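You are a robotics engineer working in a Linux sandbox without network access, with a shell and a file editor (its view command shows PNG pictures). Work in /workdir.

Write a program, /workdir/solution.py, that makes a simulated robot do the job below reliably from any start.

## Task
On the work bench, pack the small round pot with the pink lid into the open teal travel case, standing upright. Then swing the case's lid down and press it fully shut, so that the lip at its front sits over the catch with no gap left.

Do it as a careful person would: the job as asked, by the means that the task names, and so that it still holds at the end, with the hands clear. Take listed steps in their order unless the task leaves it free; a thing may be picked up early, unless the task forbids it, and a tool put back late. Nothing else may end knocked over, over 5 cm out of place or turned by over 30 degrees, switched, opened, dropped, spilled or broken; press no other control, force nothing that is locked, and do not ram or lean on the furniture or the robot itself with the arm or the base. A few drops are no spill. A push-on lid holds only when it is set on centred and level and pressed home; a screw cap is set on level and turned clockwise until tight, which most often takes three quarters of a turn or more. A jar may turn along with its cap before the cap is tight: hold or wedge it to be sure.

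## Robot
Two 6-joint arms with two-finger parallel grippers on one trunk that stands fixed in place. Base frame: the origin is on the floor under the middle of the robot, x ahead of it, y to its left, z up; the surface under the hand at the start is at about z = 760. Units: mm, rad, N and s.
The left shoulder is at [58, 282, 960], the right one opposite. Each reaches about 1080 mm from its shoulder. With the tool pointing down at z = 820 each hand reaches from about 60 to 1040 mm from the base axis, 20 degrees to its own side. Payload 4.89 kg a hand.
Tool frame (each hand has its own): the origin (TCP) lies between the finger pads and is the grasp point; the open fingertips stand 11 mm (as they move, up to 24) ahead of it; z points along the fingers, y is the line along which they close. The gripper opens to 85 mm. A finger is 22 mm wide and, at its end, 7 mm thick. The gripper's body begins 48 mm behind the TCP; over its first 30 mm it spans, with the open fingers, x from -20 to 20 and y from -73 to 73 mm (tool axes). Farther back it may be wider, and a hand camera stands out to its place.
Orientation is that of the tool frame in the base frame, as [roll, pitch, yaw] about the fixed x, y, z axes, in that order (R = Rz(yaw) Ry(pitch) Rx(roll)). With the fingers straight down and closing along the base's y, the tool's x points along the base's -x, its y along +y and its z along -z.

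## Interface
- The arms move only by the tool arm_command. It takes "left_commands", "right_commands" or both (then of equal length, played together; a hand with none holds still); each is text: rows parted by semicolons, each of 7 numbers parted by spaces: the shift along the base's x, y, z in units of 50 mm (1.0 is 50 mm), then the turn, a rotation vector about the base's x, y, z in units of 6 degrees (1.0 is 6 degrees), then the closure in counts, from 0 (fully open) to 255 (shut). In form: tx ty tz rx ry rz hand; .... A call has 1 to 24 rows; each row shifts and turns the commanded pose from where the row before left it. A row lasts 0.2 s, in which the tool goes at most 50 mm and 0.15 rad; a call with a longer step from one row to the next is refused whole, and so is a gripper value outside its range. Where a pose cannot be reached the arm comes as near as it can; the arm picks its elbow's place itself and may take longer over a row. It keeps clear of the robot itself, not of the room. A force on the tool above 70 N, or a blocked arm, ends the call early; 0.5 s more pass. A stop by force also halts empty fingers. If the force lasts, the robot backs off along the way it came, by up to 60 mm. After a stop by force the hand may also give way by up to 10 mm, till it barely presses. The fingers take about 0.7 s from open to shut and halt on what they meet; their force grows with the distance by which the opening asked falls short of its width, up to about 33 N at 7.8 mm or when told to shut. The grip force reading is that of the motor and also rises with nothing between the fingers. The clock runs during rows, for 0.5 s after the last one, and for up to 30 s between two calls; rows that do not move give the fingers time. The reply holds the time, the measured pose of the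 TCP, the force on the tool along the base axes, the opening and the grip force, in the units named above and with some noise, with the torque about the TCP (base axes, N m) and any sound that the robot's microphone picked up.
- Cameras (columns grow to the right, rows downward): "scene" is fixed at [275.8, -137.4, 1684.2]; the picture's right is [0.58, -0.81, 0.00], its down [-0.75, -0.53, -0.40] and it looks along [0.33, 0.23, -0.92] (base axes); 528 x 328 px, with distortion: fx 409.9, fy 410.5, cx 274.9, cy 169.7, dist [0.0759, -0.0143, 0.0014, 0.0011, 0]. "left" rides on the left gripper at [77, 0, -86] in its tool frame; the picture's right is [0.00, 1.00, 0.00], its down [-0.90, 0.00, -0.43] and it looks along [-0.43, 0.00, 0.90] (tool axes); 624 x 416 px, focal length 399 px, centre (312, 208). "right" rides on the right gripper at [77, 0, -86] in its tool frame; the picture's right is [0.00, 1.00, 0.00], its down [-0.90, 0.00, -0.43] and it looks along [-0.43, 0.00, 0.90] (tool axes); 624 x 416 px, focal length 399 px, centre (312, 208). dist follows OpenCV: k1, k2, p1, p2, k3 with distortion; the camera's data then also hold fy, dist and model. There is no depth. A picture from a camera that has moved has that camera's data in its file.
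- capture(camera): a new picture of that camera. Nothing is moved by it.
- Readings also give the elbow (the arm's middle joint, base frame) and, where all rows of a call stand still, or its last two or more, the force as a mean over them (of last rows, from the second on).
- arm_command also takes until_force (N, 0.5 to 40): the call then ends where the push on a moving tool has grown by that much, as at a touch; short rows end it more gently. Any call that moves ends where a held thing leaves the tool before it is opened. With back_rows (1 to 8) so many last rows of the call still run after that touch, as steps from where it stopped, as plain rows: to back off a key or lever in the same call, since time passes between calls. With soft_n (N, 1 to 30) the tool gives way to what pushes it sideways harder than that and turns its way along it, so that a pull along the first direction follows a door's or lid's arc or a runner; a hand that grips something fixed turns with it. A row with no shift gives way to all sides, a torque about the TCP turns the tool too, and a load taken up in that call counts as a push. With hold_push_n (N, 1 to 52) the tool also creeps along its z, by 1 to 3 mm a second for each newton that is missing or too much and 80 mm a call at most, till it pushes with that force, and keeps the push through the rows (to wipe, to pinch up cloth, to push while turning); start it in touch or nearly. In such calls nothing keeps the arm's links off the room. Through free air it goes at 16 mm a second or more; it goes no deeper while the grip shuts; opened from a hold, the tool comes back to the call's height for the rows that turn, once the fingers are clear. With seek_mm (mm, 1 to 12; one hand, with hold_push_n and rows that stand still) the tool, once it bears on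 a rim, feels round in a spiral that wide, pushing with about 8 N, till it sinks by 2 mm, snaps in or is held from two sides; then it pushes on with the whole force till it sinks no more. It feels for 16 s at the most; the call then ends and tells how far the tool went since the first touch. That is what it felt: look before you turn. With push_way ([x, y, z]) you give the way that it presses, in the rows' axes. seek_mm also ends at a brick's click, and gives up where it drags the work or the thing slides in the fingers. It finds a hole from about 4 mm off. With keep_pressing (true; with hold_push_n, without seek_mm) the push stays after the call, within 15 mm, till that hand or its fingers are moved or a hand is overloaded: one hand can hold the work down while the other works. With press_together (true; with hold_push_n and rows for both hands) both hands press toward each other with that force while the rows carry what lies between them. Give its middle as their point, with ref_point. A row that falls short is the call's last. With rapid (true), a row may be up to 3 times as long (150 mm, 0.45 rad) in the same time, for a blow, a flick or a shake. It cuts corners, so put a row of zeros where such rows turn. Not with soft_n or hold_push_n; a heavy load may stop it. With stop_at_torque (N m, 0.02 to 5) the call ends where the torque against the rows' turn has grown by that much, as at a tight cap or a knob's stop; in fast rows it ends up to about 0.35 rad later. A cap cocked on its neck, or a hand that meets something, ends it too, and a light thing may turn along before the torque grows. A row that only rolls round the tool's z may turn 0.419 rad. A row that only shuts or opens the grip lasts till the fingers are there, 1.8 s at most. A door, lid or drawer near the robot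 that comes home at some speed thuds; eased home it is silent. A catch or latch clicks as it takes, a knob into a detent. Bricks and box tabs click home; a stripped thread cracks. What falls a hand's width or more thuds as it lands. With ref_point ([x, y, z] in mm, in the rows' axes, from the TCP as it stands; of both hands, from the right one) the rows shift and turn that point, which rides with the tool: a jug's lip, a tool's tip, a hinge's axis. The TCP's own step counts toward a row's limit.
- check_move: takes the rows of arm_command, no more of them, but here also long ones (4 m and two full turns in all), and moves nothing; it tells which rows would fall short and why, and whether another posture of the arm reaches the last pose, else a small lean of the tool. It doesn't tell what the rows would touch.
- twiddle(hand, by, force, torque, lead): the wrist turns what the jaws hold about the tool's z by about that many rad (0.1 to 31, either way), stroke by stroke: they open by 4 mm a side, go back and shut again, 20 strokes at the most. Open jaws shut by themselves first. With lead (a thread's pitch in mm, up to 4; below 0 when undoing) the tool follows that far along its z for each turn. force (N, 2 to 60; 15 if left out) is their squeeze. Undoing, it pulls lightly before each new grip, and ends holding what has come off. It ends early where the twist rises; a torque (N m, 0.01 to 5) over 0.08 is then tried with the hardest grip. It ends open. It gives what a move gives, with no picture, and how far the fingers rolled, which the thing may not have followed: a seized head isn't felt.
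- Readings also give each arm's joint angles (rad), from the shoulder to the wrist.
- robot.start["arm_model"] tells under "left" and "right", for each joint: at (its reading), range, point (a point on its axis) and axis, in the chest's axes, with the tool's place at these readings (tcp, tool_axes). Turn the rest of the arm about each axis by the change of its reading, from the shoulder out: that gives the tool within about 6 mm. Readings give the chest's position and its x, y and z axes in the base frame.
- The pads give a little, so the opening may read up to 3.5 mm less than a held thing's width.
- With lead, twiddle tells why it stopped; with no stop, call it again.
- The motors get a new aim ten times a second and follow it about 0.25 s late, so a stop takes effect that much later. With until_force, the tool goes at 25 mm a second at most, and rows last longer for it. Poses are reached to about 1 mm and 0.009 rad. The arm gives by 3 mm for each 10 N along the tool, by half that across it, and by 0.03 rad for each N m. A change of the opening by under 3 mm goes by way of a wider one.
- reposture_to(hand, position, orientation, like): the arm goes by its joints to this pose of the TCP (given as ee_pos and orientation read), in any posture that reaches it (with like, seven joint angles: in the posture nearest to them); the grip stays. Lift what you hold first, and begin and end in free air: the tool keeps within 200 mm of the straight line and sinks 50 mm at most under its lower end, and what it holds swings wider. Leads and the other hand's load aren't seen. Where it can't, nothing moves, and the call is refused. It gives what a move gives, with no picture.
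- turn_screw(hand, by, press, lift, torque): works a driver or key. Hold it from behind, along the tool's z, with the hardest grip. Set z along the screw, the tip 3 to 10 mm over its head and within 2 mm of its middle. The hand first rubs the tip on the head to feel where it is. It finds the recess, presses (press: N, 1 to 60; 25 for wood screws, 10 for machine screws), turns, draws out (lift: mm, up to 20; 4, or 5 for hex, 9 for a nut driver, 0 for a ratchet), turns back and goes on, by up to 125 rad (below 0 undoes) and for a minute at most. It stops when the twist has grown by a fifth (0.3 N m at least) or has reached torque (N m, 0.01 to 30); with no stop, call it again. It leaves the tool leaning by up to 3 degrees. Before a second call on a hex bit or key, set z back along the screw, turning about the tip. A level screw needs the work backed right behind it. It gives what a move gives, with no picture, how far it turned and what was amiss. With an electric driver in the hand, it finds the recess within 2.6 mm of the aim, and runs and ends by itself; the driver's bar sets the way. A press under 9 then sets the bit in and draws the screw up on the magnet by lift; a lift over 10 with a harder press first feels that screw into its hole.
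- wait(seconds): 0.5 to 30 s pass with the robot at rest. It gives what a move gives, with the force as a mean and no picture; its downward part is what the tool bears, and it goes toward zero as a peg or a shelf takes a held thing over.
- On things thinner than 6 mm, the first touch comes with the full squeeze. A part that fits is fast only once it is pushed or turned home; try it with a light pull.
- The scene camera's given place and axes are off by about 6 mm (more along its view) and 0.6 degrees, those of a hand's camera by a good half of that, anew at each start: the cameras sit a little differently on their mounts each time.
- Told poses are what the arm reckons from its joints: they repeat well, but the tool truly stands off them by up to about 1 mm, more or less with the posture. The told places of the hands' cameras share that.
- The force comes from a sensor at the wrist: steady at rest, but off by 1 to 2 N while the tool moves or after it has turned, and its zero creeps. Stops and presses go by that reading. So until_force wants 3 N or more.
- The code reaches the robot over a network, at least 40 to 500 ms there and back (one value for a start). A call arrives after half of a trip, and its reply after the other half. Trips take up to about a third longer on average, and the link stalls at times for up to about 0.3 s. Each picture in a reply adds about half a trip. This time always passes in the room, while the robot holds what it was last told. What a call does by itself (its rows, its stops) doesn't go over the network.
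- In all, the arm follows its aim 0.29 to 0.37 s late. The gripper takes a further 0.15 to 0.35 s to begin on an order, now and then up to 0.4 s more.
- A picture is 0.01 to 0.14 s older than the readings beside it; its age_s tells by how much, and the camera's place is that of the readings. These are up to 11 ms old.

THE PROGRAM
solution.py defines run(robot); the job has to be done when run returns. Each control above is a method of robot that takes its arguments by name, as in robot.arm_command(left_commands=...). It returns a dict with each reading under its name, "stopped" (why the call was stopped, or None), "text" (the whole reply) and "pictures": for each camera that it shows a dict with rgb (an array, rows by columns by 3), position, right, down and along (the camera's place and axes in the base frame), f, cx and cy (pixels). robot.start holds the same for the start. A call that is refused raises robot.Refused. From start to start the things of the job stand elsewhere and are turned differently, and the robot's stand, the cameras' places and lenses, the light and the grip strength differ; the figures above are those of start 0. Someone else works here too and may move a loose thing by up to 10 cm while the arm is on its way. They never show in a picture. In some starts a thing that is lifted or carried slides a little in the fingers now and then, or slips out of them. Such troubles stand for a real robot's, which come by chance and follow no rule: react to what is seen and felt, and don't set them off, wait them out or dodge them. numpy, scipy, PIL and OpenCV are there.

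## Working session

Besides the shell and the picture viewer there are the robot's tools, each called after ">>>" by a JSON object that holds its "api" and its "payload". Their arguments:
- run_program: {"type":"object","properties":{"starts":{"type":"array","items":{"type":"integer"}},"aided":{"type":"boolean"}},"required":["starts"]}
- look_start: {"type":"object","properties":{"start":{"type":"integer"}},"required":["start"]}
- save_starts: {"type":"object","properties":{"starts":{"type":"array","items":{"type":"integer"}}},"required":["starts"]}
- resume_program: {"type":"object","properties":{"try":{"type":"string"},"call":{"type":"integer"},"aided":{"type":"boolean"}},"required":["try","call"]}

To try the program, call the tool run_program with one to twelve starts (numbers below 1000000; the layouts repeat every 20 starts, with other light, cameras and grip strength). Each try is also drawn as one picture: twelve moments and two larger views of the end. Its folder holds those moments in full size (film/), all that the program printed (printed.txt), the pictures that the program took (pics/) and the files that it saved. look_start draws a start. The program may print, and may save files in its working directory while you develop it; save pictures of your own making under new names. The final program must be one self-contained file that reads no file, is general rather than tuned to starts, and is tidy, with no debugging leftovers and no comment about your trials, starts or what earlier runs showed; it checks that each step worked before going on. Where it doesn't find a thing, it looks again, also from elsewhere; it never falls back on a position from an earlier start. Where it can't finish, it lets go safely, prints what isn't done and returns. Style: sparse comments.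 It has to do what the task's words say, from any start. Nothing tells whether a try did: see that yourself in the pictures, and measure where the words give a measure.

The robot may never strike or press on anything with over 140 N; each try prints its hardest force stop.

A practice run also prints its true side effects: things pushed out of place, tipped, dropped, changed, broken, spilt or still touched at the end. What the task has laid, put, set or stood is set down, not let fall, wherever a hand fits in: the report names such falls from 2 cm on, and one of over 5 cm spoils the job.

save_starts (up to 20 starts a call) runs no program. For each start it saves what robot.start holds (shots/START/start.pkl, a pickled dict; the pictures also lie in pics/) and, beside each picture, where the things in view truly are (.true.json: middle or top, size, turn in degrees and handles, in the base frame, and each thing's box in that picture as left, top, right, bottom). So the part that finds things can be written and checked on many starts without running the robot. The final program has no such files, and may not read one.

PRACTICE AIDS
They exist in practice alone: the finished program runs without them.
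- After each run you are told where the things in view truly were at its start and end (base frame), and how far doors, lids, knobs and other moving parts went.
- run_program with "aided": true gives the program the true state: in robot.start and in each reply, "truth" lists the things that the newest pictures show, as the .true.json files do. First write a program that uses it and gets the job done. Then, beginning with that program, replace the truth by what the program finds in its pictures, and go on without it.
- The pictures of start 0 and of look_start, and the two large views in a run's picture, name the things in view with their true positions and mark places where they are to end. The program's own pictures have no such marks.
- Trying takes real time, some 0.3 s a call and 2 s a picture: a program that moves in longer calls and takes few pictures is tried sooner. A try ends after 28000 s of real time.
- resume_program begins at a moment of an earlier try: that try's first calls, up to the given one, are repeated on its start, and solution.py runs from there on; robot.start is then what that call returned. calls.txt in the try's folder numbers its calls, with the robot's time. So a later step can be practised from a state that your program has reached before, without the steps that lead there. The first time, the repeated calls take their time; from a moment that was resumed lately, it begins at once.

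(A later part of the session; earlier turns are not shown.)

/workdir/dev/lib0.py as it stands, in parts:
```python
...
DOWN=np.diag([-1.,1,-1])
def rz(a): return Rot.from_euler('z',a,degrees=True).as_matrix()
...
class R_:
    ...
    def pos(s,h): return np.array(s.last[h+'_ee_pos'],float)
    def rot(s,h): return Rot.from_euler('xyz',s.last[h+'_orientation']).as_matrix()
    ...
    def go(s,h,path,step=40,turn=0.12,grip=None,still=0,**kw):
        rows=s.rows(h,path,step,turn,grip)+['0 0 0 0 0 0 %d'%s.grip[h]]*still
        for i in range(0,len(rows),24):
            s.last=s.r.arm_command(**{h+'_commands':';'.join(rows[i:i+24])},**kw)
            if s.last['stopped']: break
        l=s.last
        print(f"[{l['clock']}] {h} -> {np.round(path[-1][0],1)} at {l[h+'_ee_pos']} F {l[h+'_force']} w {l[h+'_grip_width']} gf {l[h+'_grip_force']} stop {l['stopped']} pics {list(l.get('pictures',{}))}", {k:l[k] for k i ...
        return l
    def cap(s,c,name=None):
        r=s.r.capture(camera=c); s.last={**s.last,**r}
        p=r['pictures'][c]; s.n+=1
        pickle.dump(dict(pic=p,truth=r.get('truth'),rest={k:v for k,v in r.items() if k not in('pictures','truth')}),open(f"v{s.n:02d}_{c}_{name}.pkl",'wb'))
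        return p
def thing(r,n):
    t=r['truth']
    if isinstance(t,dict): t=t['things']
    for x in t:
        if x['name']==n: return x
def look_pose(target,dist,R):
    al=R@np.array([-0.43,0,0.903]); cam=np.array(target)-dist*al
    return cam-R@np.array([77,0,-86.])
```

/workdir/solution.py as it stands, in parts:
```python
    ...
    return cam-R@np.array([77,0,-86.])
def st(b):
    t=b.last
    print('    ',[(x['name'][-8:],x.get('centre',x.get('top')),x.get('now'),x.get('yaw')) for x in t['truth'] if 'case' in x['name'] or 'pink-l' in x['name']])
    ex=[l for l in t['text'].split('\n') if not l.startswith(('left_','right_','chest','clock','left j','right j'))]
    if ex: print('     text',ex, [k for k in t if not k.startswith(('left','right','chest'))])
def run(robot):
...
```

View /workdir/dev/m.png

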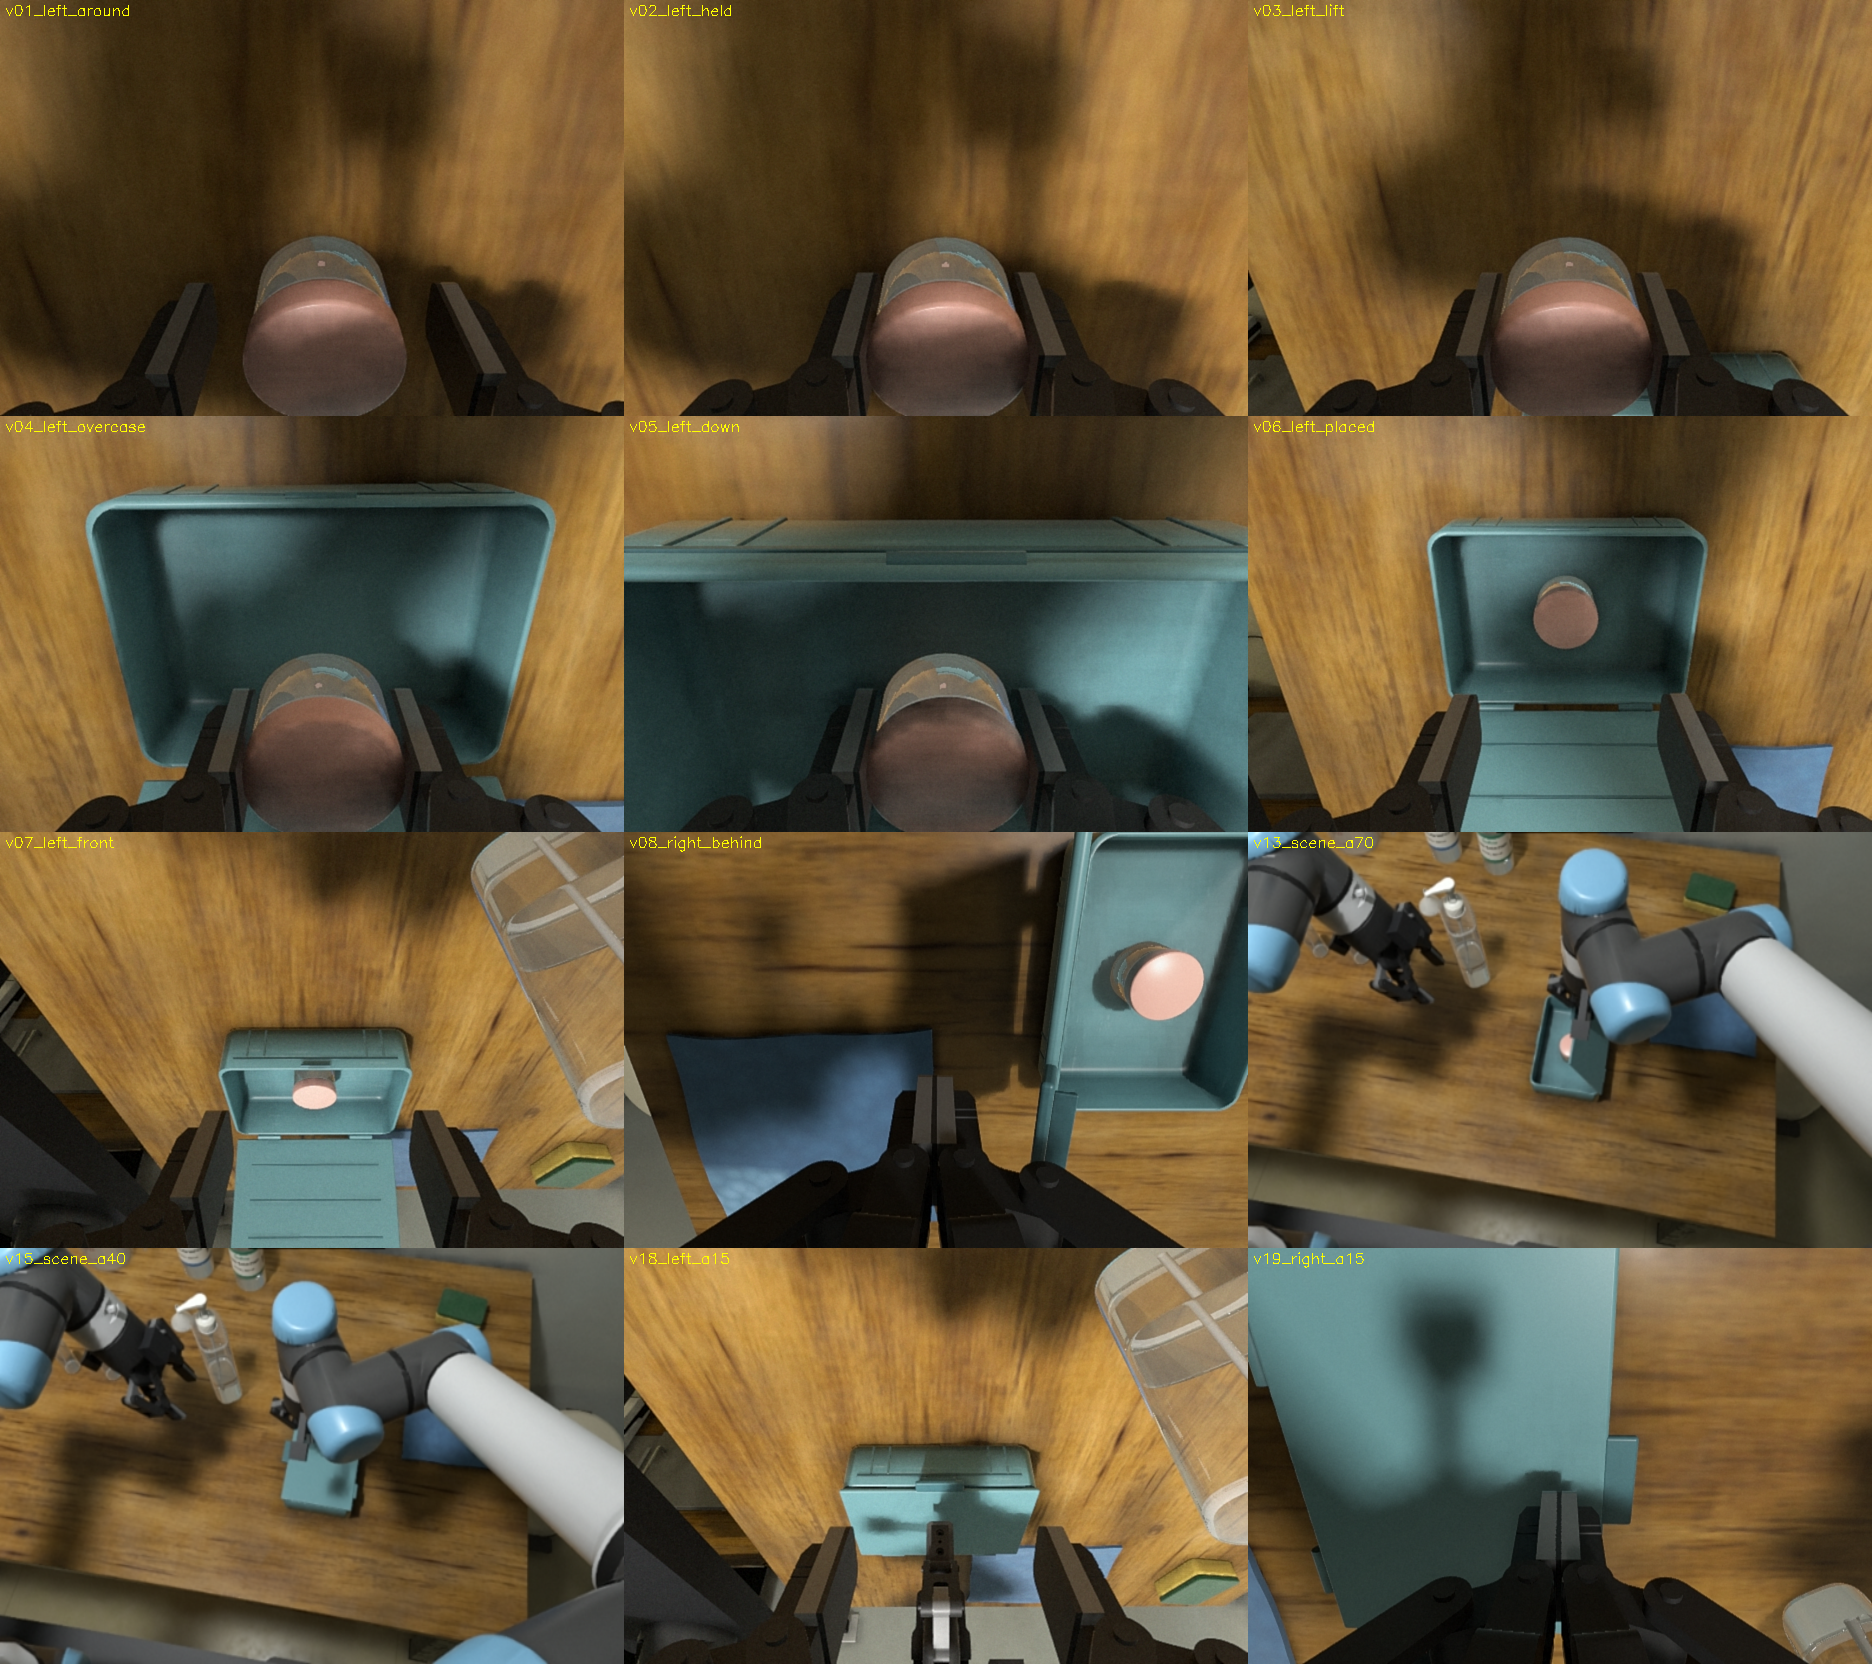

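```bash
cd /workdir; python3 - <<'E'
s=open('dev/lib0.py').read()
s=s.replace("""{k:l[k] for k in l if 'sound' in k or 'heard' in k})""","""[t for t in l['text'].split('\\n') if not t.startswith(('left_','right_','chest','clock','left j','right j','stopped'))], {k:l[k] for k in l if not k.startswith(('left','right','chest','clock','stopped','text','truth','pictures','taken'))})""")
s+='''
def st(b):
    t=b.last
    print('    ',[(x['name'][-8:],x.get('centre',x.get('top')),x.get('now'),x.get('yaw')) for x in t['truth'] if 'case' in x['name'] or 'pink-l' in x['name']])
'''
open('dev/lib0.py','w').write(s)
E
cat dev/lib0.py > solution.py; cat >> solution.py <<'E'
def run(robot):
    b=R_(robot); b.last=robot.wait(seconds=0.5); b.grip={'left':80,'right':255}
    c=np.array([495,-20,764.])
    b.go('left',[(c+[0,210,120],b.rot('left'))]); b.cap('left','unlatched')
    for y in (-45,0,52):
        b.go('right',[(c+[0,y,85],DOWN)],step=20)
        b.go('right',[(c+[0,y,66],DOWN)],step=1,until_force=3,still=0); 
        print(robot.wait(seconds=0.5)['right_force'])
        b.cap('scene','t'); st(b)
        if y<50: b.go('right',[(b.pos('right')+[0,0,12],DOWN)],step=20)
    for i in range(14):
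        r=robot.arm_command(right_commands='0 0 -0.02 0 0 0 255;0 0 0 0 0 0 255;0 0 0 0 0 0 255;0 0 0 0 0 0 255')
        print(r['right_ee_pos'],r['right_force'],r['right_grip_width'],r['stopped'],[t for t in r['text'].split('\n') if not t.startswith(('left_','right_','chest','clock','left j','right j'))],[k for k in r if not k.startswith(('left','right','chest'))])
        b.last=r; st(b)
        if abs(r['right_force'][2])>40: break
    b.cap('left','pressed')
    b.go('right',[(c+[0,52,85],DOWN)],step=20)
    b.go('right',[(c+[0,52,66],DOWN)],step=1,until_force=3,still=0); 
    print(robot.wait(seconds=0.5)['right_force'])
    b.go('right',[(c+[0,0,200],DOWN)],step=20)
    b.cap('left','latched');b.cap('right','latched'); st(b)
E
```

```text
(no output)
```

>>> {"api": "resume_program", "payload": {"try": "003_start8", "call": 41, "aided": true}}

```text
start 8: the program ran to its end; ended at 113 s after 38 calls; force stops 0; side effects: none; picture: runs/004_start8/film.png
truly, at the start (base frame, mm): pink-lidded travel pot middle [435.0, 150.0, 777.0], turned 180.0 degrees; case top [495.0, -20.0, 764.0], turned 180.0 degrees; travel case lid middle [495.0, -107.0, 872.0], turned to 108.0 degrees (shut 0.0, open 108.0); large white pump head middle [632.0, 210.0, 992.0], slid to -0.0 (shut 0.0, open 14.0); large white pump top middle [635.0, 205.0, 869.0], turned -146.0 degrees; travel case snap lip middle [495.0, -122.0, 935.0], slid to -0.0 (shut 0.0, open 2.0); large white-topped pump bottle middle [635.0, 205.0, 858.0], turned -146.0 degrees; white spray button middle [620.0, 350.0, 871.0], slid to -0.0 (shut 0.0, open 5.0); clear spray cover middle [620.0, 350.0, 867.0], turned 165.0 degrees; white spray top middle [620.0, 350.0, 813.0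], turned 165.0 degrees; pink pot lid middle [435.0, 150.0, 791.0], turned 180.0 degrees; small orange pump middle [625.0, 435.0, 871.0], slid to -0.0 (shut 0.0, open 6.0); small white-topped spray bottle middle [620.0, 350.0, 805.0], turned 165.0 degrees; blue cleaning cloth middle [642.0, -262.0, 763.0], its own corners [[538.0, -164.0, 763.0], [542.0, -361.0, 763.0], [741.0, -357.0, 763.0], [736.0, -160.0, 764.0]], 100% lying open; orange pump top middle [620.0, 435.0, 812.0], turned 4.0 degrees; travel case middle [495.0, -20.0, 784.0], turned 180.0 degrees
truly, at the end (base frame, mm): case top [495.0, -21.0, 764.0], turned 180.0 degrees; travel case lid middle [495.0, -19.0, 810.0], turned to -0.0 degrees (shut 0.0, open 108.0); large white-topped pump bottle middle [635.0, 205.0, 858.0], turned -146.0 degrees; large white pump top middle [635.0, 205.0, 869.0], turned -146.0 degrees; travel case snap lip middle [495.0, 46.0, 804.0], slid to 0.0 (shut 0.0, open 2.0); large white pump head middle [632.0, 210.0, 992.0], slid to -0.0 (shut 0.0, open 14.0); travel case middle [495.0, -20.0, 784.0], turned 180.0 degrees; small funnel middle [760.0, 330.0, 783.0], turned 180.0 degrees; blue cleaning cloth middle [642.0, -262.0, 763.0], its own corners [[538.0, -164.0, 763.0], [542.0, -361.0, 763.0], [741.0, -357.0, 763.0], [736.0, -160.0, 764.0]], 100% lying open; pink spray button middle [620.0, 520.0, 871.0], slid to -0.0 (shut 0.0, open 5.0); sanitiser refill bottle middle [890.0, 210.0, 848.0], turned -90.0 degrees; water refill bottle middle [900.0, 330.0, 848.0], turned -96.0 degrees
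truly, parts that move: travel case lid turns from 0 (shut) to 108 (open) degrees: 108 at the start, -0 to 108 on the way, -0 at the end; large white pump head slides from 0 (shut) to 14 (open) mm: -0 at the start, -0 to -0 on the way, -0 at the end; travel case snap lip slides from 0 (shut) to 2 (open) mm: -0 at the start, -0 to 0.8 on the way, 0 at the end; white spray button slides from 0 (shut) to 5 (open) mm: -0 at the start, -0 to -0 on the way, -0 at the end; small orange pump slides from 0 (shut) to 6 (open) mm: -0 at the start, -0 to -0 on the way, -0 at the end; pink spray button slides from 0 (shut) to 5 (open) mm: -0 at the start, -0 to -0 on the way, -0 at the end
0.0)]
[495.5, 32.6, 835.4] [-1.0, -1.9, 18.5] 0.0 None [] ['stopped', 'text', 'clock', 'truth', 'pictures']
     [('case lid', [495.0, -18.0, 810.0], -0.0, None), ('snap lip', [495.0, 47.0, 804.0], 0.0, None), ('vel case', [495.0, -19.0, 784.0], None, 180.0)]
[495.6, 32.6, 835.4] [-1.7, 0.1, 20.6] 0.0 None [] ['stopped', 'text', 'clock', 'truth', 'pictures']
     [('case lid', [495.0, -18.0, 810.0], -0.0, None), ('snap lip', [495.0, 47.0, 804.0], 0.0, None), ('vel case', [495.0, -19.0, 784.0], None, 180.0)]
[495.7, 32.6, 835.3] [-2.2, 0.0, 22.7] 0.0 None [] ['stopped', 'text', 'clock', 'truth', 'pictures']
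     [('case lid', [495.0, -18.0, 810.0], -0.0, None), ('snap lip', [496.0, 47.0, 804.0], 0.0, None), ('vel case', [495.0, -19.0, 784.0], None, 180.0)]
[495.7, 32.9, 835.5] [-2.5, -0.5, 25.0] 0.0 None [] ['stopped', 'text', 'clock', 'truth', 'pictures']
     [('case lid', [496.0, -18.0, 810.0], -0.0, None), ('snap lip', [496.0, 47.0, 804.0], 0.0, None), ('vel case', [496.0, -19.0, 784.0], None, 180.0)]
[495.8, 33.0, 835.5] [-3.1, -1.2, 27.4] 0.0 None [] ['stopped', 'text', 'clock', 'truth', 'pictures']
     [('case lid', [496.0, -18.0, 810.0], -0.0, None), ('snap lip', [496.0, 47.0, 804.0], 0.0, None), ('vel case', [496.0, -19.0, 784.0], None, 180.0)]
[496.0, 33.0, 835.5] [-2.5, -0.9, 27.0] 0.0 None [] ['stopped', 'text', 'clock', 'truth', 'pictures']
     [('case lid', [496.0, -18.0, 810.0], -0.0, None), ('snap lip', [496.0, 47.0, 804.0], 0.0, None), ('vel case', [496.0, -19.0, 784.0], None, 180.0)]
[496.2, 33.1, 835.4] [-3.6, -1.2, 29.4] 0.0 None [] ['stopped', 'text', 'clock', 'truth', 'pictures']
     [('case lid', [496.0, -18.0, 810.0], -0.0, None), ('snap lip', [496.0, 47.0, 804.0], 0.0, None), ('vel case', [496.0, -19.0, 784.0], None, 180.0)]
[107.2] right -> [495.  32. 849.] at [493.9, 30.8, 835.9] F [0.7, 1.3, 1.7] w 0.0 gf 26.8 stop None pics [] [] {}
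[108.6] right -> [495.  32. 830.] at [493.9, 30.8, 835.9] F [-0.6, 0.3, 0.8] w 0.0 gf 26.8 stop stopped in row 3 (right hand): the force on the tool changed by as much as was asked; the commanded pose now lies on the row's line, as far along as the tool got pics [] [] {}
[-0.4, 0.1, -0.1]
[112.2] right -> [495. -20. 964.] at [494.9, -19.9, 963.3] F [-0.6, 0.1, 0.0] w 0.0 gf 23.1 stop None pics [] [] {}
     [('case', [495.0, -21.0, 764.0], None, 180.0), ('case lid', [495.0, -19.0, 810.0], -0.0, None), ('snap lip', [495.0, 46.0, 804.0], 0.0, None), ('vel case', [495.0, -20.0, 784.0], None, 180.0)]
```

```bash
cd /workdir; cut -c1-260 runs/004_start8/printed.txt | sed "s/\['stopped', 'text', 'clock', 'truth', 'pictures'\]//" | head -42; python3 - <<'E'
import pickle,glob,cv2,numpy as np
fs=sorted(glob.glob('/workdir/runs/004_start8/v*.pkl')); print(fs)
L=[pickle.load(open(f,'rb'))['pic']['rgb'][...,::-1] for f in fs if 'scene' not in f]
cv2.imwrite('/workdir/dev/m.png',np.vstack([np.hstack(L[:2]),np.hstack(L[2:4])]))
E
```

```text
[57.5] left -> [495. 190. 884.] at [495.4, 189.9, 883.7] F [0.1, 0.3, -1.3] w 58.3 gf 0.0 stop None pics [] [] {}
[59.8] right -> [495. -65. 849.] at [495.2, -65.4, 848.9] F [0.1, 0.3, -0.1] w 0.0 gf 23.6 stop None pics [] [] {}
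[63.6] right -> [495. -65. 830.] at [495.1, -64.9, 836.3] F [-0.1, -0.3, 0.6] w 0.0 gf 22.9 stop stopped in row 16 (right hand): the force on the tool changed by as much as was asked; the commanded pose now lies on the row's line, as far along as the tool got 
[0.2, -0.7, 0.4]
     [('case lid', [495.0, -19.0, 812.0], 1.1, None), ('vel case', [495.0, -20.0, 784.0], None, 180.0), ('snap lip', [495.0, 47.0, 807.0], 0.7, None)]
[66.4] right -> [495.1 -64.9 848.3] at [494.7, -64.9, 848.4] F [0.3, -0.5, -0.2] w 0.0 gf 22.9 stop None pics [] [] {}
[67.9] right -> [495. -20. 849.] at [495.4, -20.1, 849.2] F [0.0, -0.7, -0.1] w 0.0 gf 23.1 stop None pics [] [] {}
[71.5] right -> [495. -20. 830.] at [495.7, -20.1, 837.2] F [-0.3, 0.1, 0.5] w 0.0 gf 22.9 stop stopped in row 14 (right hand): the force on the tool changed by as much as was asked; the commanded pose now lies on the row's line, as far along as the tool got p
[-0.1, 0.4, 0.0]
     [('case lid', [495.0, -19.0, 812.0], 1.0, None), ('vel case', [495.0, -20.0, 784.0], None, 180.0), ('snap lip', [495.0, 47.0, 807.0], 0.8, None)]
[74.4] right -> [495.7 -20.1 849.2] at [495.4, -20.2, 849.0] F [-0.5, 0.5, -0.1] w 0.0 gf 23.8 stop None pics [] [] {}
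[75.9] right -> [495.  32. 849.] at [495.1, 32.6, 848.9] F [-0.1, 0.1, 0.4] w 0.0 gf 23.2 stop None pics [] [] {}
[79.9] right -> [495.  32. 830.] at [495.3, 32.2, 835.7] F [0.1, 0.3, 1.4] w 0.0 gf 26.7 stop stopped in row 16 (right hand): the force on the tool changed by as much as was asked; the commanded pose now lies on the row's line, as far along as the tool got pic
[0.1, 0.3, 0.8]
     [('case lid', [495.0, -19.0, 810.0], -0.0, None), ('snap lip', [495.0, 46.0, 804.0], 0.0, None), ('vel case', [495.0, -20.0, 784.0], None, 180.0)]
[495.3, 32.2, 835.7] [-0.3, 0.1, 3.1] 0.0 None [] 
     [('case lid', [495.0, -19.0, 810.0], -0.0, None), ('snap lip', [495.0, 46.0, 804.0], 0.0, None), ('vel case', [495.0, -20.0, 784.0], None, 180.0)]
[495.4, 32.2, 835.6] [-0.7, -0.3, 5.6] 0.0 None [] 
     [('case lid', [495.0, -19.0, 810.0], -0.0, None), ('snap lip', [495.0, 46.0, 804.0], 0.0, None), ('vel case', [495.0, -20.0, 784.0], None, 180.0)]
[495.4, 32.3, 835.6] [-1.0, -1.1, 7.6] 0.0 None [] 
     [('case lid', [495.0, -18.0, 810.0], -0.0, None), ('snap lip', [495.0, 46.0, 804.0], 0.0, None), ('vel case', [495.0, -20.0, 784.0], None, 180.0)]
[495.5, 32.4, 835.5] [-1.6, -1.3, 10.1] 0.0 None [] 
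     [('case lid', [495.0, -18.0, 810.0], -0.0, None), ('snap lip', [495.0, 46.0, 804.0], 0.0, None), ('vel case', [495.0, -19.0, 784.0], None, 180.0)]
[495.5, 32.4, 835.5] [0.3, -1.2, 11.8] 0.0 None [] 
     [('case lid', [495.0, -18.0, 810.0], -0.0, None), ('snap lip', [495.0, 46.0, 804.0], 0.0, None), ('vel case', [495.0, -19.0, 784.0], None, 180.0)]
[495.5, 32.5, 835.5] [-0.2, -1.3, 14.0] 0.0 None [] 
     [('case lid', [495.0, -18.0, 810.0], -0.0, None), ('snap lip', [495.0, 46.0, 804.0], 0.0, None), ('vel case', [495.0, -19.0, 784.0], None, 180.0)]
[495.5, 32.5, 835.4] [-0.9, 0.7, 16.0] 0.0 None [] 
     [('case lid', [495.0, -18.0, 810.0], -0.0, None), ('snap lip', [495.0, 46.0, 804.0], 0.0, None), ('vel case', [495.0, -19.0, 784.0], None, 180.0)]
[495.5, 32.6, 835.4] [-1.0, -1.9, 18.5] 0.0 None [] 
     [('case lid', [495.0, -18.0, 810.0], -0.0, None), ('snap lip', [495.0, 47.0, 804.0], 0.0, None), ('vel case', [495.0, -19.0, 784.0], None, 180.0)]
[495.6, 32.6, 835.4] [-1.7, 0.1, 20.6] 0.0 None [] 
     [('case lid', [495.0, -18.0, 810.0], -0.0, None), ('snap lip', [495.0, 47.0, 804.0], 0.0, None), ('vel case', [495.0, -19.0, 784.0], None, 180.0)]
[495.7, 32.6, 835.3] [-2.2, 0.0, 22.7] 0.0 None [] 
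     [('case lid', [495.0, -18.0, 810.0], -0.0, None), ('snap lip', [496.0, 47.0, 804.0], 0.0, None), ('vel case', [495.0, -19.0, 784.0], None, 180.0)]
[495.7, 32.9, 835.5] [-2.5, -0.5, 25.0] 0.0 None [] 
     [('case lid', [496.0, -18.0, 810.0], -0.0, None), ('snap lip', [496.0, 47.0, 804.0], 0.0, None), ('vel case', [496.0, -19.0, 784.0], None, 180.0)]
[495.8, 33.0, 835.5] [-3.1, -1.2, 27.4] 0.0 None [] 
     [('case lid', [496.0, -18.0, 810.0], -0.0, None), ('snap lip', [496.0, 47.0, 804.0], 0.0, None), ('vel case', [496.0, -19.0, 784.0], None, 180.0)]
[496.0, 33.0, 835.5] [-2.5, -0.9, 27.0] 0.0 None [] 
     [('case lid', [496.0, -18.0, 810.0], -0.0, None), ('snap lip', [496.0, 47.0, 804.0], 0.0, None), ('vel case', [496.0, -19.0, 784.0], None, 180.0)]
[496.2, 33.1, 835.4] [-3.6, -1.2, 29.4] 0.0 None [] 
['/workdir/runs/004_start8/v01_left_unlatched.pkl', '/workdir/runs/004_start8/v02_scene_t.pkl', '/workdir/runs/004_start8/v03_scene_t.pkl', '/workdir/runs/004_start8/v04_scene_t.pkl', '/workdir/runs/004_start8/v05_left_pressed.pkl', '/workdir/runs/004_start8/v06_left_latched.pkl', '/workdir/runs/004_start8/v07_right_latched.pkl']
```

View /workdir/dev/m.png

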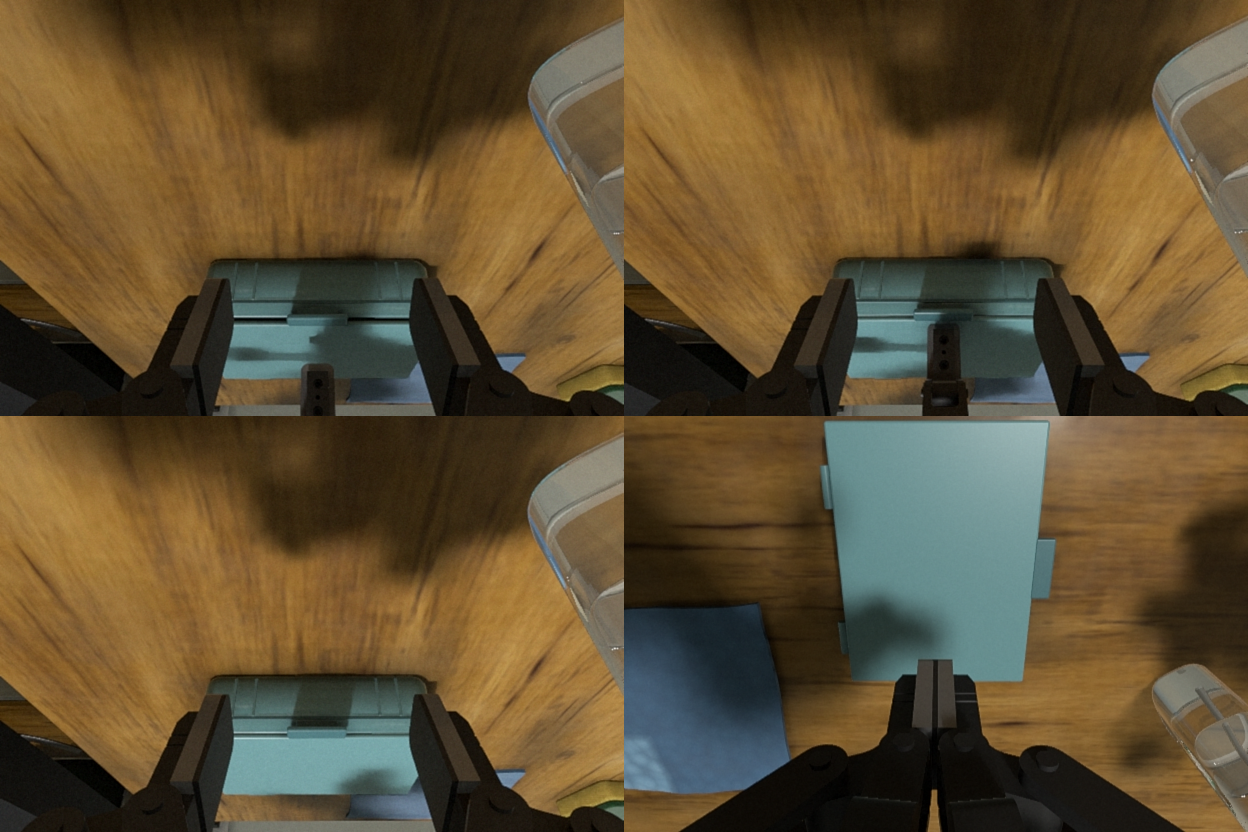

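```bash
cd /workdir; grep -n "stopped in row 16" runs/004_start8/printed.txt | cut -c100-600; cat dev/lib0.py > solution.py; cat >> solution.py <<'E'
def tip(w): return 11+np.sqrt(57.5**2-(w/2-5.7)**2)-44
def cnt(w): return int(np.clip(round((85.3-w)/85.3*255),0,255))
class W:
    def __init__(s,b): s.b=b; s.pot=None; s.case=None
    def upd(s):
        t=s.b.last
        p=thing(t,'pink-lidded travel pot'); q=thing(t,'pink pot lid'); c=thing(t,'case'); l=thing(t,'travel case lid')
        if p: s.pot=np.array(p['centre']); s.tilt=p['tilt']
        elif q: s.pot=np.array(q['centre'])-[0,0,14]; s.tilt=q['tilt']
        if c: s.case=np.array(c['top']); s.yaw=(c['yaw']+360)%360-180
        print('     pot',s.pot,getattr(s,'tilt',None),'case',s.case,s.yaw,'lid',l and l['now'])
def run(robot):
    b=R_(robot); w=W(b); w.upd()
    if w.pot is None: w.pot=w.case+[-60,170,13]
    pr=b.pos('right')
    b.go('right',[([450,-430,1120],DOWN)])
    mid=(w.pot+w.case)/2; mid[2]=780
    sp=look_pose(mid+[40,0,0],430,DOWN)
    b.go('left',[(sp,DOWN)]); b.cap('scene','survey'); b.cap('left','survey'); w.upd()
    R=DOWN
    b.go('left',[([*w.pot[:2],1070],R),([*w.pot[:2],950],R)],grip=0); b.cap('left','high'); w.upd()
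    b.go('left',[([*w.pot[:2],850],R)],grip=0); b.cap('left','near'); w.upd()
    b.go('left',[([*w.pot[:2],850],R)],grip=40,still=1)
    b.go('left',[([*w.pot[:2],788],R)],step=20); b.cap('left','around'); w.upd()
    b.go('left',[(b.pos('left'),R)],grip=255); b.cap('left','held'); w.upd()
    p=b.pos('left')
    b.go('left',[(p+[0,0,65],R)],step=15); b.cap('left','lift'); w.upd()
    R=rz(w.yaw-90)@DOWN
    if b.last['left_grip_width']>30:
        b.go('left',[([*w.case[:2],853],R)],step=20); b.cap('left','overcase'); w.upd()
    if b.last['left_grip_width']>30:
        b.go('left',[([*w.case[:2],806],R)],step=15); w.upd()
        b.go('left',[([*w.case[:2],786],R)],step=2,until_force=3); w.upd()
    else:
        print('LOST'); robot.wait(seconds=2); b.cap('scene','lost'); w.upd()
    b.go('left',[(b.pos('left'),R)],grip=80,still=2)
    f=rz(w.yaw)@[0,1,0]
    b.go('left',[(b.pos('left')+[0,0,60],R),([*(w.case+20*f)[:2],960],R)]); b.cap('left','placed'); w.upd()
    b.go('left',[(b.pos('left')*[1,1,0]+[0,0,1100],R),([400,330,1120],DOWN)])
    Z=rz(w.yaw); R=Z@DOWN
    b.go('right',[(look_pose(w.case+Z@[0,-30,60],380,R)*[1,1,0]+[0,0,1090],R)],grip=0); b.cap('right','case'); b.cap('scene','case'); w.upd()
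    Z=rz(w.yaw); R=Z@DOWN; piv=w.case+Z@[-45,-65,45]; L=128.5
    def strad(a,d=12,gap=12):
        a=np.radians(a); zt=L*np.sin(a)-d
        ys=[L*np.cos(a)+0.7*np.sin(a),L*np.cos(a)-2.8*np.sin(a),zt/np.tan(a)-2.8/np.sin(a),zt/np.tan(a)+0.7/np.sin(a)]
        lo,hi=min(ys)-gap/2,max(ys)+gap/2; wd=min(hi-lo,85)
        return piv+Z@[0,hi-wd/2,zt+tip(wd)],wd
    p,wd=strad(108,gap=30)
    b.go('right',[(p+[0,0,50],R)],grip=cnt(wd)); b.cap('right','overlid'); w.upd()
    b.go('right',[(p,R)],step=15); w.upd()
    for seg in [range(104,70,-4),range(68,50,-3),range(50,36,-3),range(35,22,-3),range(20,10,-2),range(10,5,-2)]:
        rows=[]; q=b.pos('right')
        for a in seg:
            p,wd=strad(a,d=np.interp(a,[10,60],[7,14]))
            rows.append(' '.join('%.4f'%v for v in (p-q)/50)+' 0 0 0 %d'%cnt(wd)); q=p; b.grip['right']=cnt(wd)
        b.last=robot.arm_command(right_commands=';'.join(rows)); print('   arc',a,b.last['right_ee_pos'],b.last['right_grip_width'],round(wd,1),b.last['right_force'],b.last['stopped'],[t for t in b.last['text'].split('\n') if not t.startswith(('left_','right_','chest','clock','left j','right j'))]); w.upd()
    b.go('right',[(b.pos('right')+Z@[0,8,10],R),(w.case+[0,0,220],R)]); b.cap('right','down'); w.upd()
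    Z=rz(w.yaw); R=Z@DOWN
    b.go('right',[(w.case+Z@[0,48,95],R)],grip=255)
    b.go('right',[(w.case+Z@[0,48,66],R)],step=2,until_force=15); w.upd()
    b.go('right',[(w.case+Z@[0,48,95],R),(w.case+[0,0,300],R)]); b.cap('right','end'); b.cap('scene','end'); w.upd()
E
```

```text
stopped in row 16 (right hand): the force on the tool changed by as much as was asked; the commanded pose now lies on the row's line, as far along as the tool got pics [] [] {}
opped in row 16 (right hand): the force on the tool changed by as much as was asked; the commanded pose now lies on the row's line, as far along as the tool got pics [] [] {}
```

>>> {"api": "run_program", "payload": {"starts": [20,21,22,23,24,25,26,27], "aided": true}}

```text
start 20: the program ran to its end; ended at 67 s after 42 calls; force stops 0; side effects: none; picture: runs/005_start20/film.png
truly, at the start (base frame, mm): pink-lidded travel pot middle [531.0, 150.0, 777.0], turned 180.0 degrees; case top [591.0, -20.0, 764.0], turned 180.0 degrees; travel case lid middle [591.0, -107.0, 872.0], turned to 108.0 degrees (shut 0.0, open 108.0); large white pump head middle [632.0, 210.0, 992.0], slid to -0.0 (shut 0.0, open 14.0); large white pump top middle [635.0, 205.0, 869.0], turned -146.0 degrees; white spray button middle [620.0, 350.0, 871.0], slid to -0.0 (shut 0.0, open 5.0); clear spray cover middle [620.0, 350.0, 867.0], turned 165.0 degrees; travel case snap lip middle [591.0, -122.0, 935.0], slid to -0.0 (shut 0.0, open 2.0); white spray top middle [620.0, 350.0, 813.0], turned 165.0 degrees; small orange pump middle [625.0, 435.0, 871.0], slid to -0.0 (shut 0.0, open 6.0); large white-topped pump bottle middle [635.0, 205.0, 858.0], turned -146.0 degrees; orange pump top middle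 [620.0, 435.0, 812.0], turned 4.0 degrees; small white-topped spray bottle middle [620.0, 350.0, 805.0], turned 165.0 degrees; pink spray button middle [620.0, 520.0, 871.0], slid to -0.0 (shut 0.0, open 5.0); clear spray cover middle [620.0, 520.0, 867.0], turned -170.0 degrees; small orange-topped lotion bottle middle [620.0, 435.0, 805.0], turned 4.0 degrees
truly, at the end (base frame, mm): pink-lidded travel pot middle [591.0, -20.0, 781.0], turned 90.0 degrees; case top [591.0, -20.0, 764.0], turned 180.0 degrees; travel case lid middle [591.0, -19.0, 810.0], turned to -0.0 degrees (shut 0.0, open 108.0); large white pump head middle [632.0, 210.0, 992.0], slid to -0.0 (shut 0.0, open 14.0); pink pot lid middle [591.0, -20.0, 795.0], turned 90.0 degrees; large white pump top middle [635.0, 205.0, 869.0], turned -146.0 degrees; travel case middle [591.0, -20.0, 784.0], turned 180.0 degrees; large white-topped pump bottle middle [635.0, 205.0, 858.0], turned -146.0 degrees; white spray button middle [620.0, 350.0, 871.0], slid to -0.0 (shut 0.0, open 5.0); clear spray cover middle [620.0, 350.0, 867.0], turned 165.0 degrees; small orange pump middle [625.0, 435.0, 871.0], slid to -0.0 (shut 0.0, open 6.0); white spray top middle [620.0, 350.0, 813.0], turned 165.0 degrees; orange pump top middle [620.0, 435.0, 812.0], turned 4.0 degrees; pink spray button middle [620.0, 520.0, 871.0], slid to -0.0 (shut 0.0, open 5.0); clear spray cover middle [620.0, 520.0, 867.0], turned -170.0 degrees; blue cleaning cloth middle [642.0, -262.0, 763.0], its own corners [[538.0, -164.0, 763.0], [542.0, -361.0, 763.0], [741.0, -357.0, 763.0], [736.0, -160.0, 764.0]], 100% lying open
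truly, parts that move: travel case lid turns from 0 (shut) to 108 (open) degrees: 108 at the start, -0 to 108 on the way, -0 at the end; large white pump head slides from 0 (shut) to 14 (open) mm: -0 at the start, -0 to -0 on the way, -0 at the end; white spray button slides from 0 (shut) to 5 (open) mm: -0 at the start, -0 to -0 on the way, -0 at the end; travel case snap lip slides from 0 (shut) to 2 (open) mm: -0 at the start, -0 to 0.6 on the way, 0.6 at the end; small orange pump slides from 0 (shut) to 6 (open) mm: -0 at the start, -0 to -0 on the way, -0 at the end; pink spray button slides from 0 (shut) to 5 (open) mm: -0 at the start, -0 to -0 on the way, -0 at the end
[] [] {}
     pot [591. -20. 781.] 0 case [591. -20. 764.] 0.0 lid 108.0
[28.6] left -> [591.7 -20.3 792.6] at [591.2, -20.0, 792.4] F [0.8, -0.5, -0.3] w 58.4 gf 0.1 stop None pics [] [] {}
[30.6] left -> [591.   0. 960.] at [590.4, -0.1, 959.7] F [1.0, 0.1, -1.1] w 58.4 gf 0.0 stop None pics [] [] {}
     pot [591. -20. 781.] 0 case [591. -20. 764.] 0.0 lid 108.0
[35.4] left -> [ 400  330 1120] at [400.1, 330.7, 1119.5] F [1.1, -1.7, 1.6] w 58.4 gf 0.0 stop None pics [] [] {}
[38.3] right -> [ 504.6  -50.  1090. ] at [504.9, -50.0, 1090.1] F [-0.1, -0.2, -0.2] w 85.1 gf 0.0 stop None pics [] [] {}
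     pot [591. -20. 781.] 0 case [591. -20. 764.] 0.0 lid 108.0
[40.8] right -> [ 546.  -123.7  992.2] at [546.6, -123.7, 992.3] F [-0.2, -0.3, 0.0] w 37.5 gf 0.1 stop None pics [] [] {}
     pot [591. -20. 781.] 0 case [591. -20. 764.] 0.0 lid 108.0
[42.9] right -> [ 546.  -123.7  942.2] at [545.5, -123.8, 942.2] F [0.1, 0.0, -0.1] w 37.5 gf 0.2 stop None pics [] [] {}
     pot [591. -20. 781.] 0 case [591. -20. 764.] 0.0 lid 108.0
   arc 72 [546.2, -48.6, 941.2] 20.7 20.2 [-0.2, -0.5, 0.3] None []
     pot [591. -20. 781.] 0 case [591. -20. 764.] 0.0 lid 74.8
   arc 53 [545.9, -14.0, 922.9] 25.5 25.9 [-0.4, -0.2, -0.2] None []
     pot [591. -20. 781.] 0 case [591. -20. 764.] 0.0 lid 48.9
   arc 38 [546.4, 7.1, 900.9] 30.8 31.0 [-0.2, -0.4, -0.1] None []
     pot [591. -20. 781.] 0 case [591. -20. 764.] 0.0 lid 1.4
   arc 23 [545.5, 19.9, 873.1] 39.6 40.2 [-0.7, 0.0, 0.2] None []
     pot [591. -20. 781.] 0 case [591. -20. 764.] 0.0 lid 1.4
   arc 12 [545.7, 16.7, 847.8] 60.0 59.9 [-0.5, -0.1, 0.2] None []
     pot [591. -20. 781.] 0 case [591. -20. 764.] 0.0 lid 1.4
   arc 6 [546.5, 6.3, 826.1] 84.9 85 [-0.1, -0.3, 0.3] None []
     pot [591. -20. 781.] 0 case [591. -20. 764.] 0.0 lid 1.4
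[57.6] right -> [591. -20. 984.] at [591.1, -20.6, 984.4] F [0.0, -0.4, -0.5] w 84.9 gf 0.0 stop None pics [] [] {}
     pot [591. -20. 781.] 0 case [591. -20. 764.] 0.0 lid 1.4
[59.7] right -> [591.  28. 859.] at [590.8, 28.5, 859.0] F [-0.2, -0.1, 0.3] w 0.0 gf 27.6 stop None pics [] [] {}
[63.6] right -> [591.  28. 830.] at [590.9, 28.9, 835.8] F [-2.0, -1.4, 11.2] w 0.0 gf 30.6 stop None pics [] ['heard: thud'] {'heard': 'thud'}
     pot [591. -20. 781.] 0 case [591. -20. 764.] 0.0 lid -0.0
[65.9] right -> [ 591.  -20. 1064.] at [590.8, -20.3, 1058.6] F [0.1, 0.3, -0.5] w 0.0 gf 26.7 stop None pics [] [] {}
     pot [591. -20. 781.] 0 case [591. -20. 764.] 0.0 lid -0.0

start 21: the program ran to its end; ended at 69 s after 42 calls; force stops 0; side effects: none; picture: runs/005_start21/film.png
truly, at the start (base frame, mm): pink-lidded travel pot middle [480.0, 51.0, 777.0], turned 180.0 degrees; case top [540.0, -119.0, 764.0], turned -180.0 degrees; travel case lid middle [540.0, -206.0, 872.0], turned to 108.0 degrees (shut 0.0, open 108.0); large white pump head middle [631.0, 160.0, 992.0], slid to -0.0 (shut 0.0, open 14.0); large white pump top middle [635.0, 155.0, 869.0], turned -146.0 degrees; white spray button middle [620.0, 300.0, 871.0], slid to -0.0 (shut 0.0, open 5.0); clear spray cover middle [620.0, 300.0, 867.0], turned 165.0 degrees; large white-topped pump bottle middle [635.0, 155.0, 858.0], turned -146.0 degrees; white spray top middle [620.0, 300.0, 813.0], turned 165.0 degrees; travel case snap lip middle [540.0, -220.0, 935.0], slid to -0.0 (shut 0.0, open 2.0); small orange pump middle [625.0, 385.0, 871.0], slid to -0.0 (shut 0.0, open 6.0); small white-topped spray bottle middle [620.0, 300.0, 805.0], turned 165.0 degrees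; orange pump top middle [620.0, 385.0, 812.0], turned 4.0 degrees; pink pot lid middle [480.0, 51.0, 791.0], turned 180.0 degrees; pink spray button middle [620.0, 470.0, 871.0], slid to -0.0 (shut 0.0, open 5.0); small orange-topped lotion bottle middle [620.0, 385.0, 805.0], turned 4.0 degrees
truly, at the end (base frame, mm): pink-lidded travel pot middle [540.0, -119.0, 781.0], turned 90.0 degrees; case top [540.0, -119.0, 764.0], turned -180.0 degrees; travel case lid middle [540.0, -118.0, 810.0], turned to -0.0 degrees (shut 0.0, open 108.0); pink pot lid middle [540.0, -119.0, 795.0], turned 90.0 degrees; travel case middle [540.0, -119.0, 784.0], turned -180.0 degrees; large white pump head middle [631.0, 160.0, 992.0], slid to -0.0 (shut 0.0, open 14.0); large white pump top middle [635.0, 155.0, 869.0], turned -146.0 degrees; white spray button middle [620.0, 300.0, 871.0], slid to -0.0 (shut 0.0, open 5.0); clear spray cover middle [620.0, 300.0, 867.0], turned 165.0 degrees; small orange pump middle [625.0, 385.0, 871.0], slid to -0.0 (shut 0.0, open 6.0); white spray top middle [620.0, 300.0, 813.0], turned 165.0 degrees; orange pump top middle [620.0, 385.0, 812.0], turned 4.0 degrees; large white-topped pump bottle middle [635.0, 155.0, 858.0], turned -146.0 degrees; blue cleaning cloth middle [643.0, -312.0, 763.0], its own corners [[538.0, -214.0, 763.0], [542.0, -411.0, 763.0], [741.0, -407.0, 763.0], [736.0, -210.0, 764.0]], 100% lying open; small white-topped spray bottle middle [620.0, 300.0, 805.0], turned 165.0 degrees; small orange-topped lotion bottle middle [620.0, 385.0, 805.0], turned 4.0 degrees
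truly, parts that move: travel case lid turns from 0 (shut) to 108 (open) degrees: 108 at the start, -0 to 108 on the way, -0 at the end; large white pump head slides from 0 (shut) to 14 (open) mm: -0 at the start, -0 to -0 on the way, -0 at the end; white spray button slides from 0 (shut) to 5 (open) mm: -0 at the start, -0 to -0 on the way, -0 at the end; travel case snap lip slides from 0 (shut) to 2 (open) mm: -0 at the start, -0 to 0.7 on the way, 0.7 at the end; small orange pump slides from 0 (shut) to 6 (open) mm: -0 at the start, -0 to -0 on the way, -0 at the end; pink spray button slides from 0 (shut) to 5 (open) mm: -0 at the start, -0 to -0 on the way, -0 at the end
.0 lid 108.0
[28.5] left -> [ 540.5 -119.   792.4] at [540.4, -118.9, 792.4] F [-0.2, -0.2, -0.4] w 58.9 gf 0.1 stop None pics [] [] {}
[30.5] left -> [540. -99. 960.] at [540.2, -99.0, 959.8] F [0.6, -0.8, -0.8] w 58.9 gf 0.1 stop None pics [] [] {}
     pot [ 540. -119.  781.] 0 case [ 540. -119.  764.] 0.0 lid 108.0
[35.4] left -> [ 400  330 1120] at [399.6, 328.9, 1119.6] F [-3.6, -0.4, 4.9] w 58.9 gf 0.1 stop None pics [] [] {}
[38.0] right -> [ 453.6 -149.  1090. ] at [453.7, -149.0, 1089.7] F [0.6, -0.2, 0.7] w 85.3 gf 0.1 stop None pics [] [] {}
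     pot [ 540. -119.  781.] 0 case [ 540. -119.  764.] 0.0 lid 108.0
[41.3] right -> [ 495.  -222.7  992.2] at [494.6, -222.7, 992.1] F [0.7, 0.2, 0.3] w 37.5 gf 0.0 stop None pics [] [] {}
     pot [ 540. -119.  781.] 0 case [ 540. -119.  764.] 0.0 lid 108.0
[43.5] right -> [ 495.  -222.7  942.2] at [495.4, -222.5, 942.4] F [0.5, -0.4, -0.2] w 37.5 gf 0.0 stop None pics [] [] {}
     pot [ 540. -119.  781.] 0 case [ 540. -119.  764.] 0.0 lid 108.0
   arc 72 [495.0, -147.8, 941.4] 20.8 20.2 [0.4, -0.1, -0.4] None []
     pot [ 540. -119.  781.] 0 case [ 540. -119.  764.] 0.0 lid 75.0
   arc 53 [494.6, -113.0, 922.9] 25.9 25.9 [0.3, 0.4, -0.3] None []
     pot [ 540. -119.  781.] 0 case [ 540. -119.  764.] 0.0 lid 48.7
   arc 38 [495.6, -91.7, 900.5] 30.8 31.0 [-0.1, 0.3, 0.2] None []
     pot [ 540. -119.  781.] 0 case [ 540. -119.  764.] 0.0 lid 0.8
   arc 23 [494.7, -79.6, 873.0] 39.7 40.2 [0.3, 0.5, -0.5] None []
     pot [ 540. -119.  781.] 0 case [ 540. -119.  764.] 0.0 lid 0.8
   arc 12 [494.5, -82.6, 847.4] 59.9 59.9 [0.5, 1.2, 0.0] None []
     pot [ 540. -119.  781.] 0 case [ 540. -119.  764.] 0.0 lid 0.8
   arc 6 [495.5, -92.3, 827.0] 85.3 85 [0.3, 0.7, 0.7] None []
     pot [ 540. -119.  781.] 0 case [ 540. -119.  764.] 0.0 lid 0.8
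[59.4] right -> [ 540. -119.  984.] at [540.1, -119.4, 984.2] F [0.5, 0.1, -0.1] w 85.3 gf 0.1 stop None pics [] [] {}
     pot [ 540. -119.  781.] 0 case [ 540. -119.  764.] 0.0 lid 0.8
[61.5] right -> [540. -71. 859.] at [540.5, -71.1, 858.8] F [0.6, 0.0, 0.2] w 0.0 gf 24.1 stop None pics [] [] {}
[65.5] right -> [540. -71. 830.] at [540.1, -70.5, 835.7] F [-2.7, -1.0, 10.3] w 0.0 gf 20.1 stop None pics [] [] {}
     pot [ 540. -119.  781.] 0 case [ 540. -119.  764.] 0.0 lid -0.0
[67.9] right -> [ 540. -119. 1064.] at [539.3, -119.1, 1058.2] F [0.3, 1.1, -0.5] w 0.0 gf 24.2 stop None pics [] [] {}
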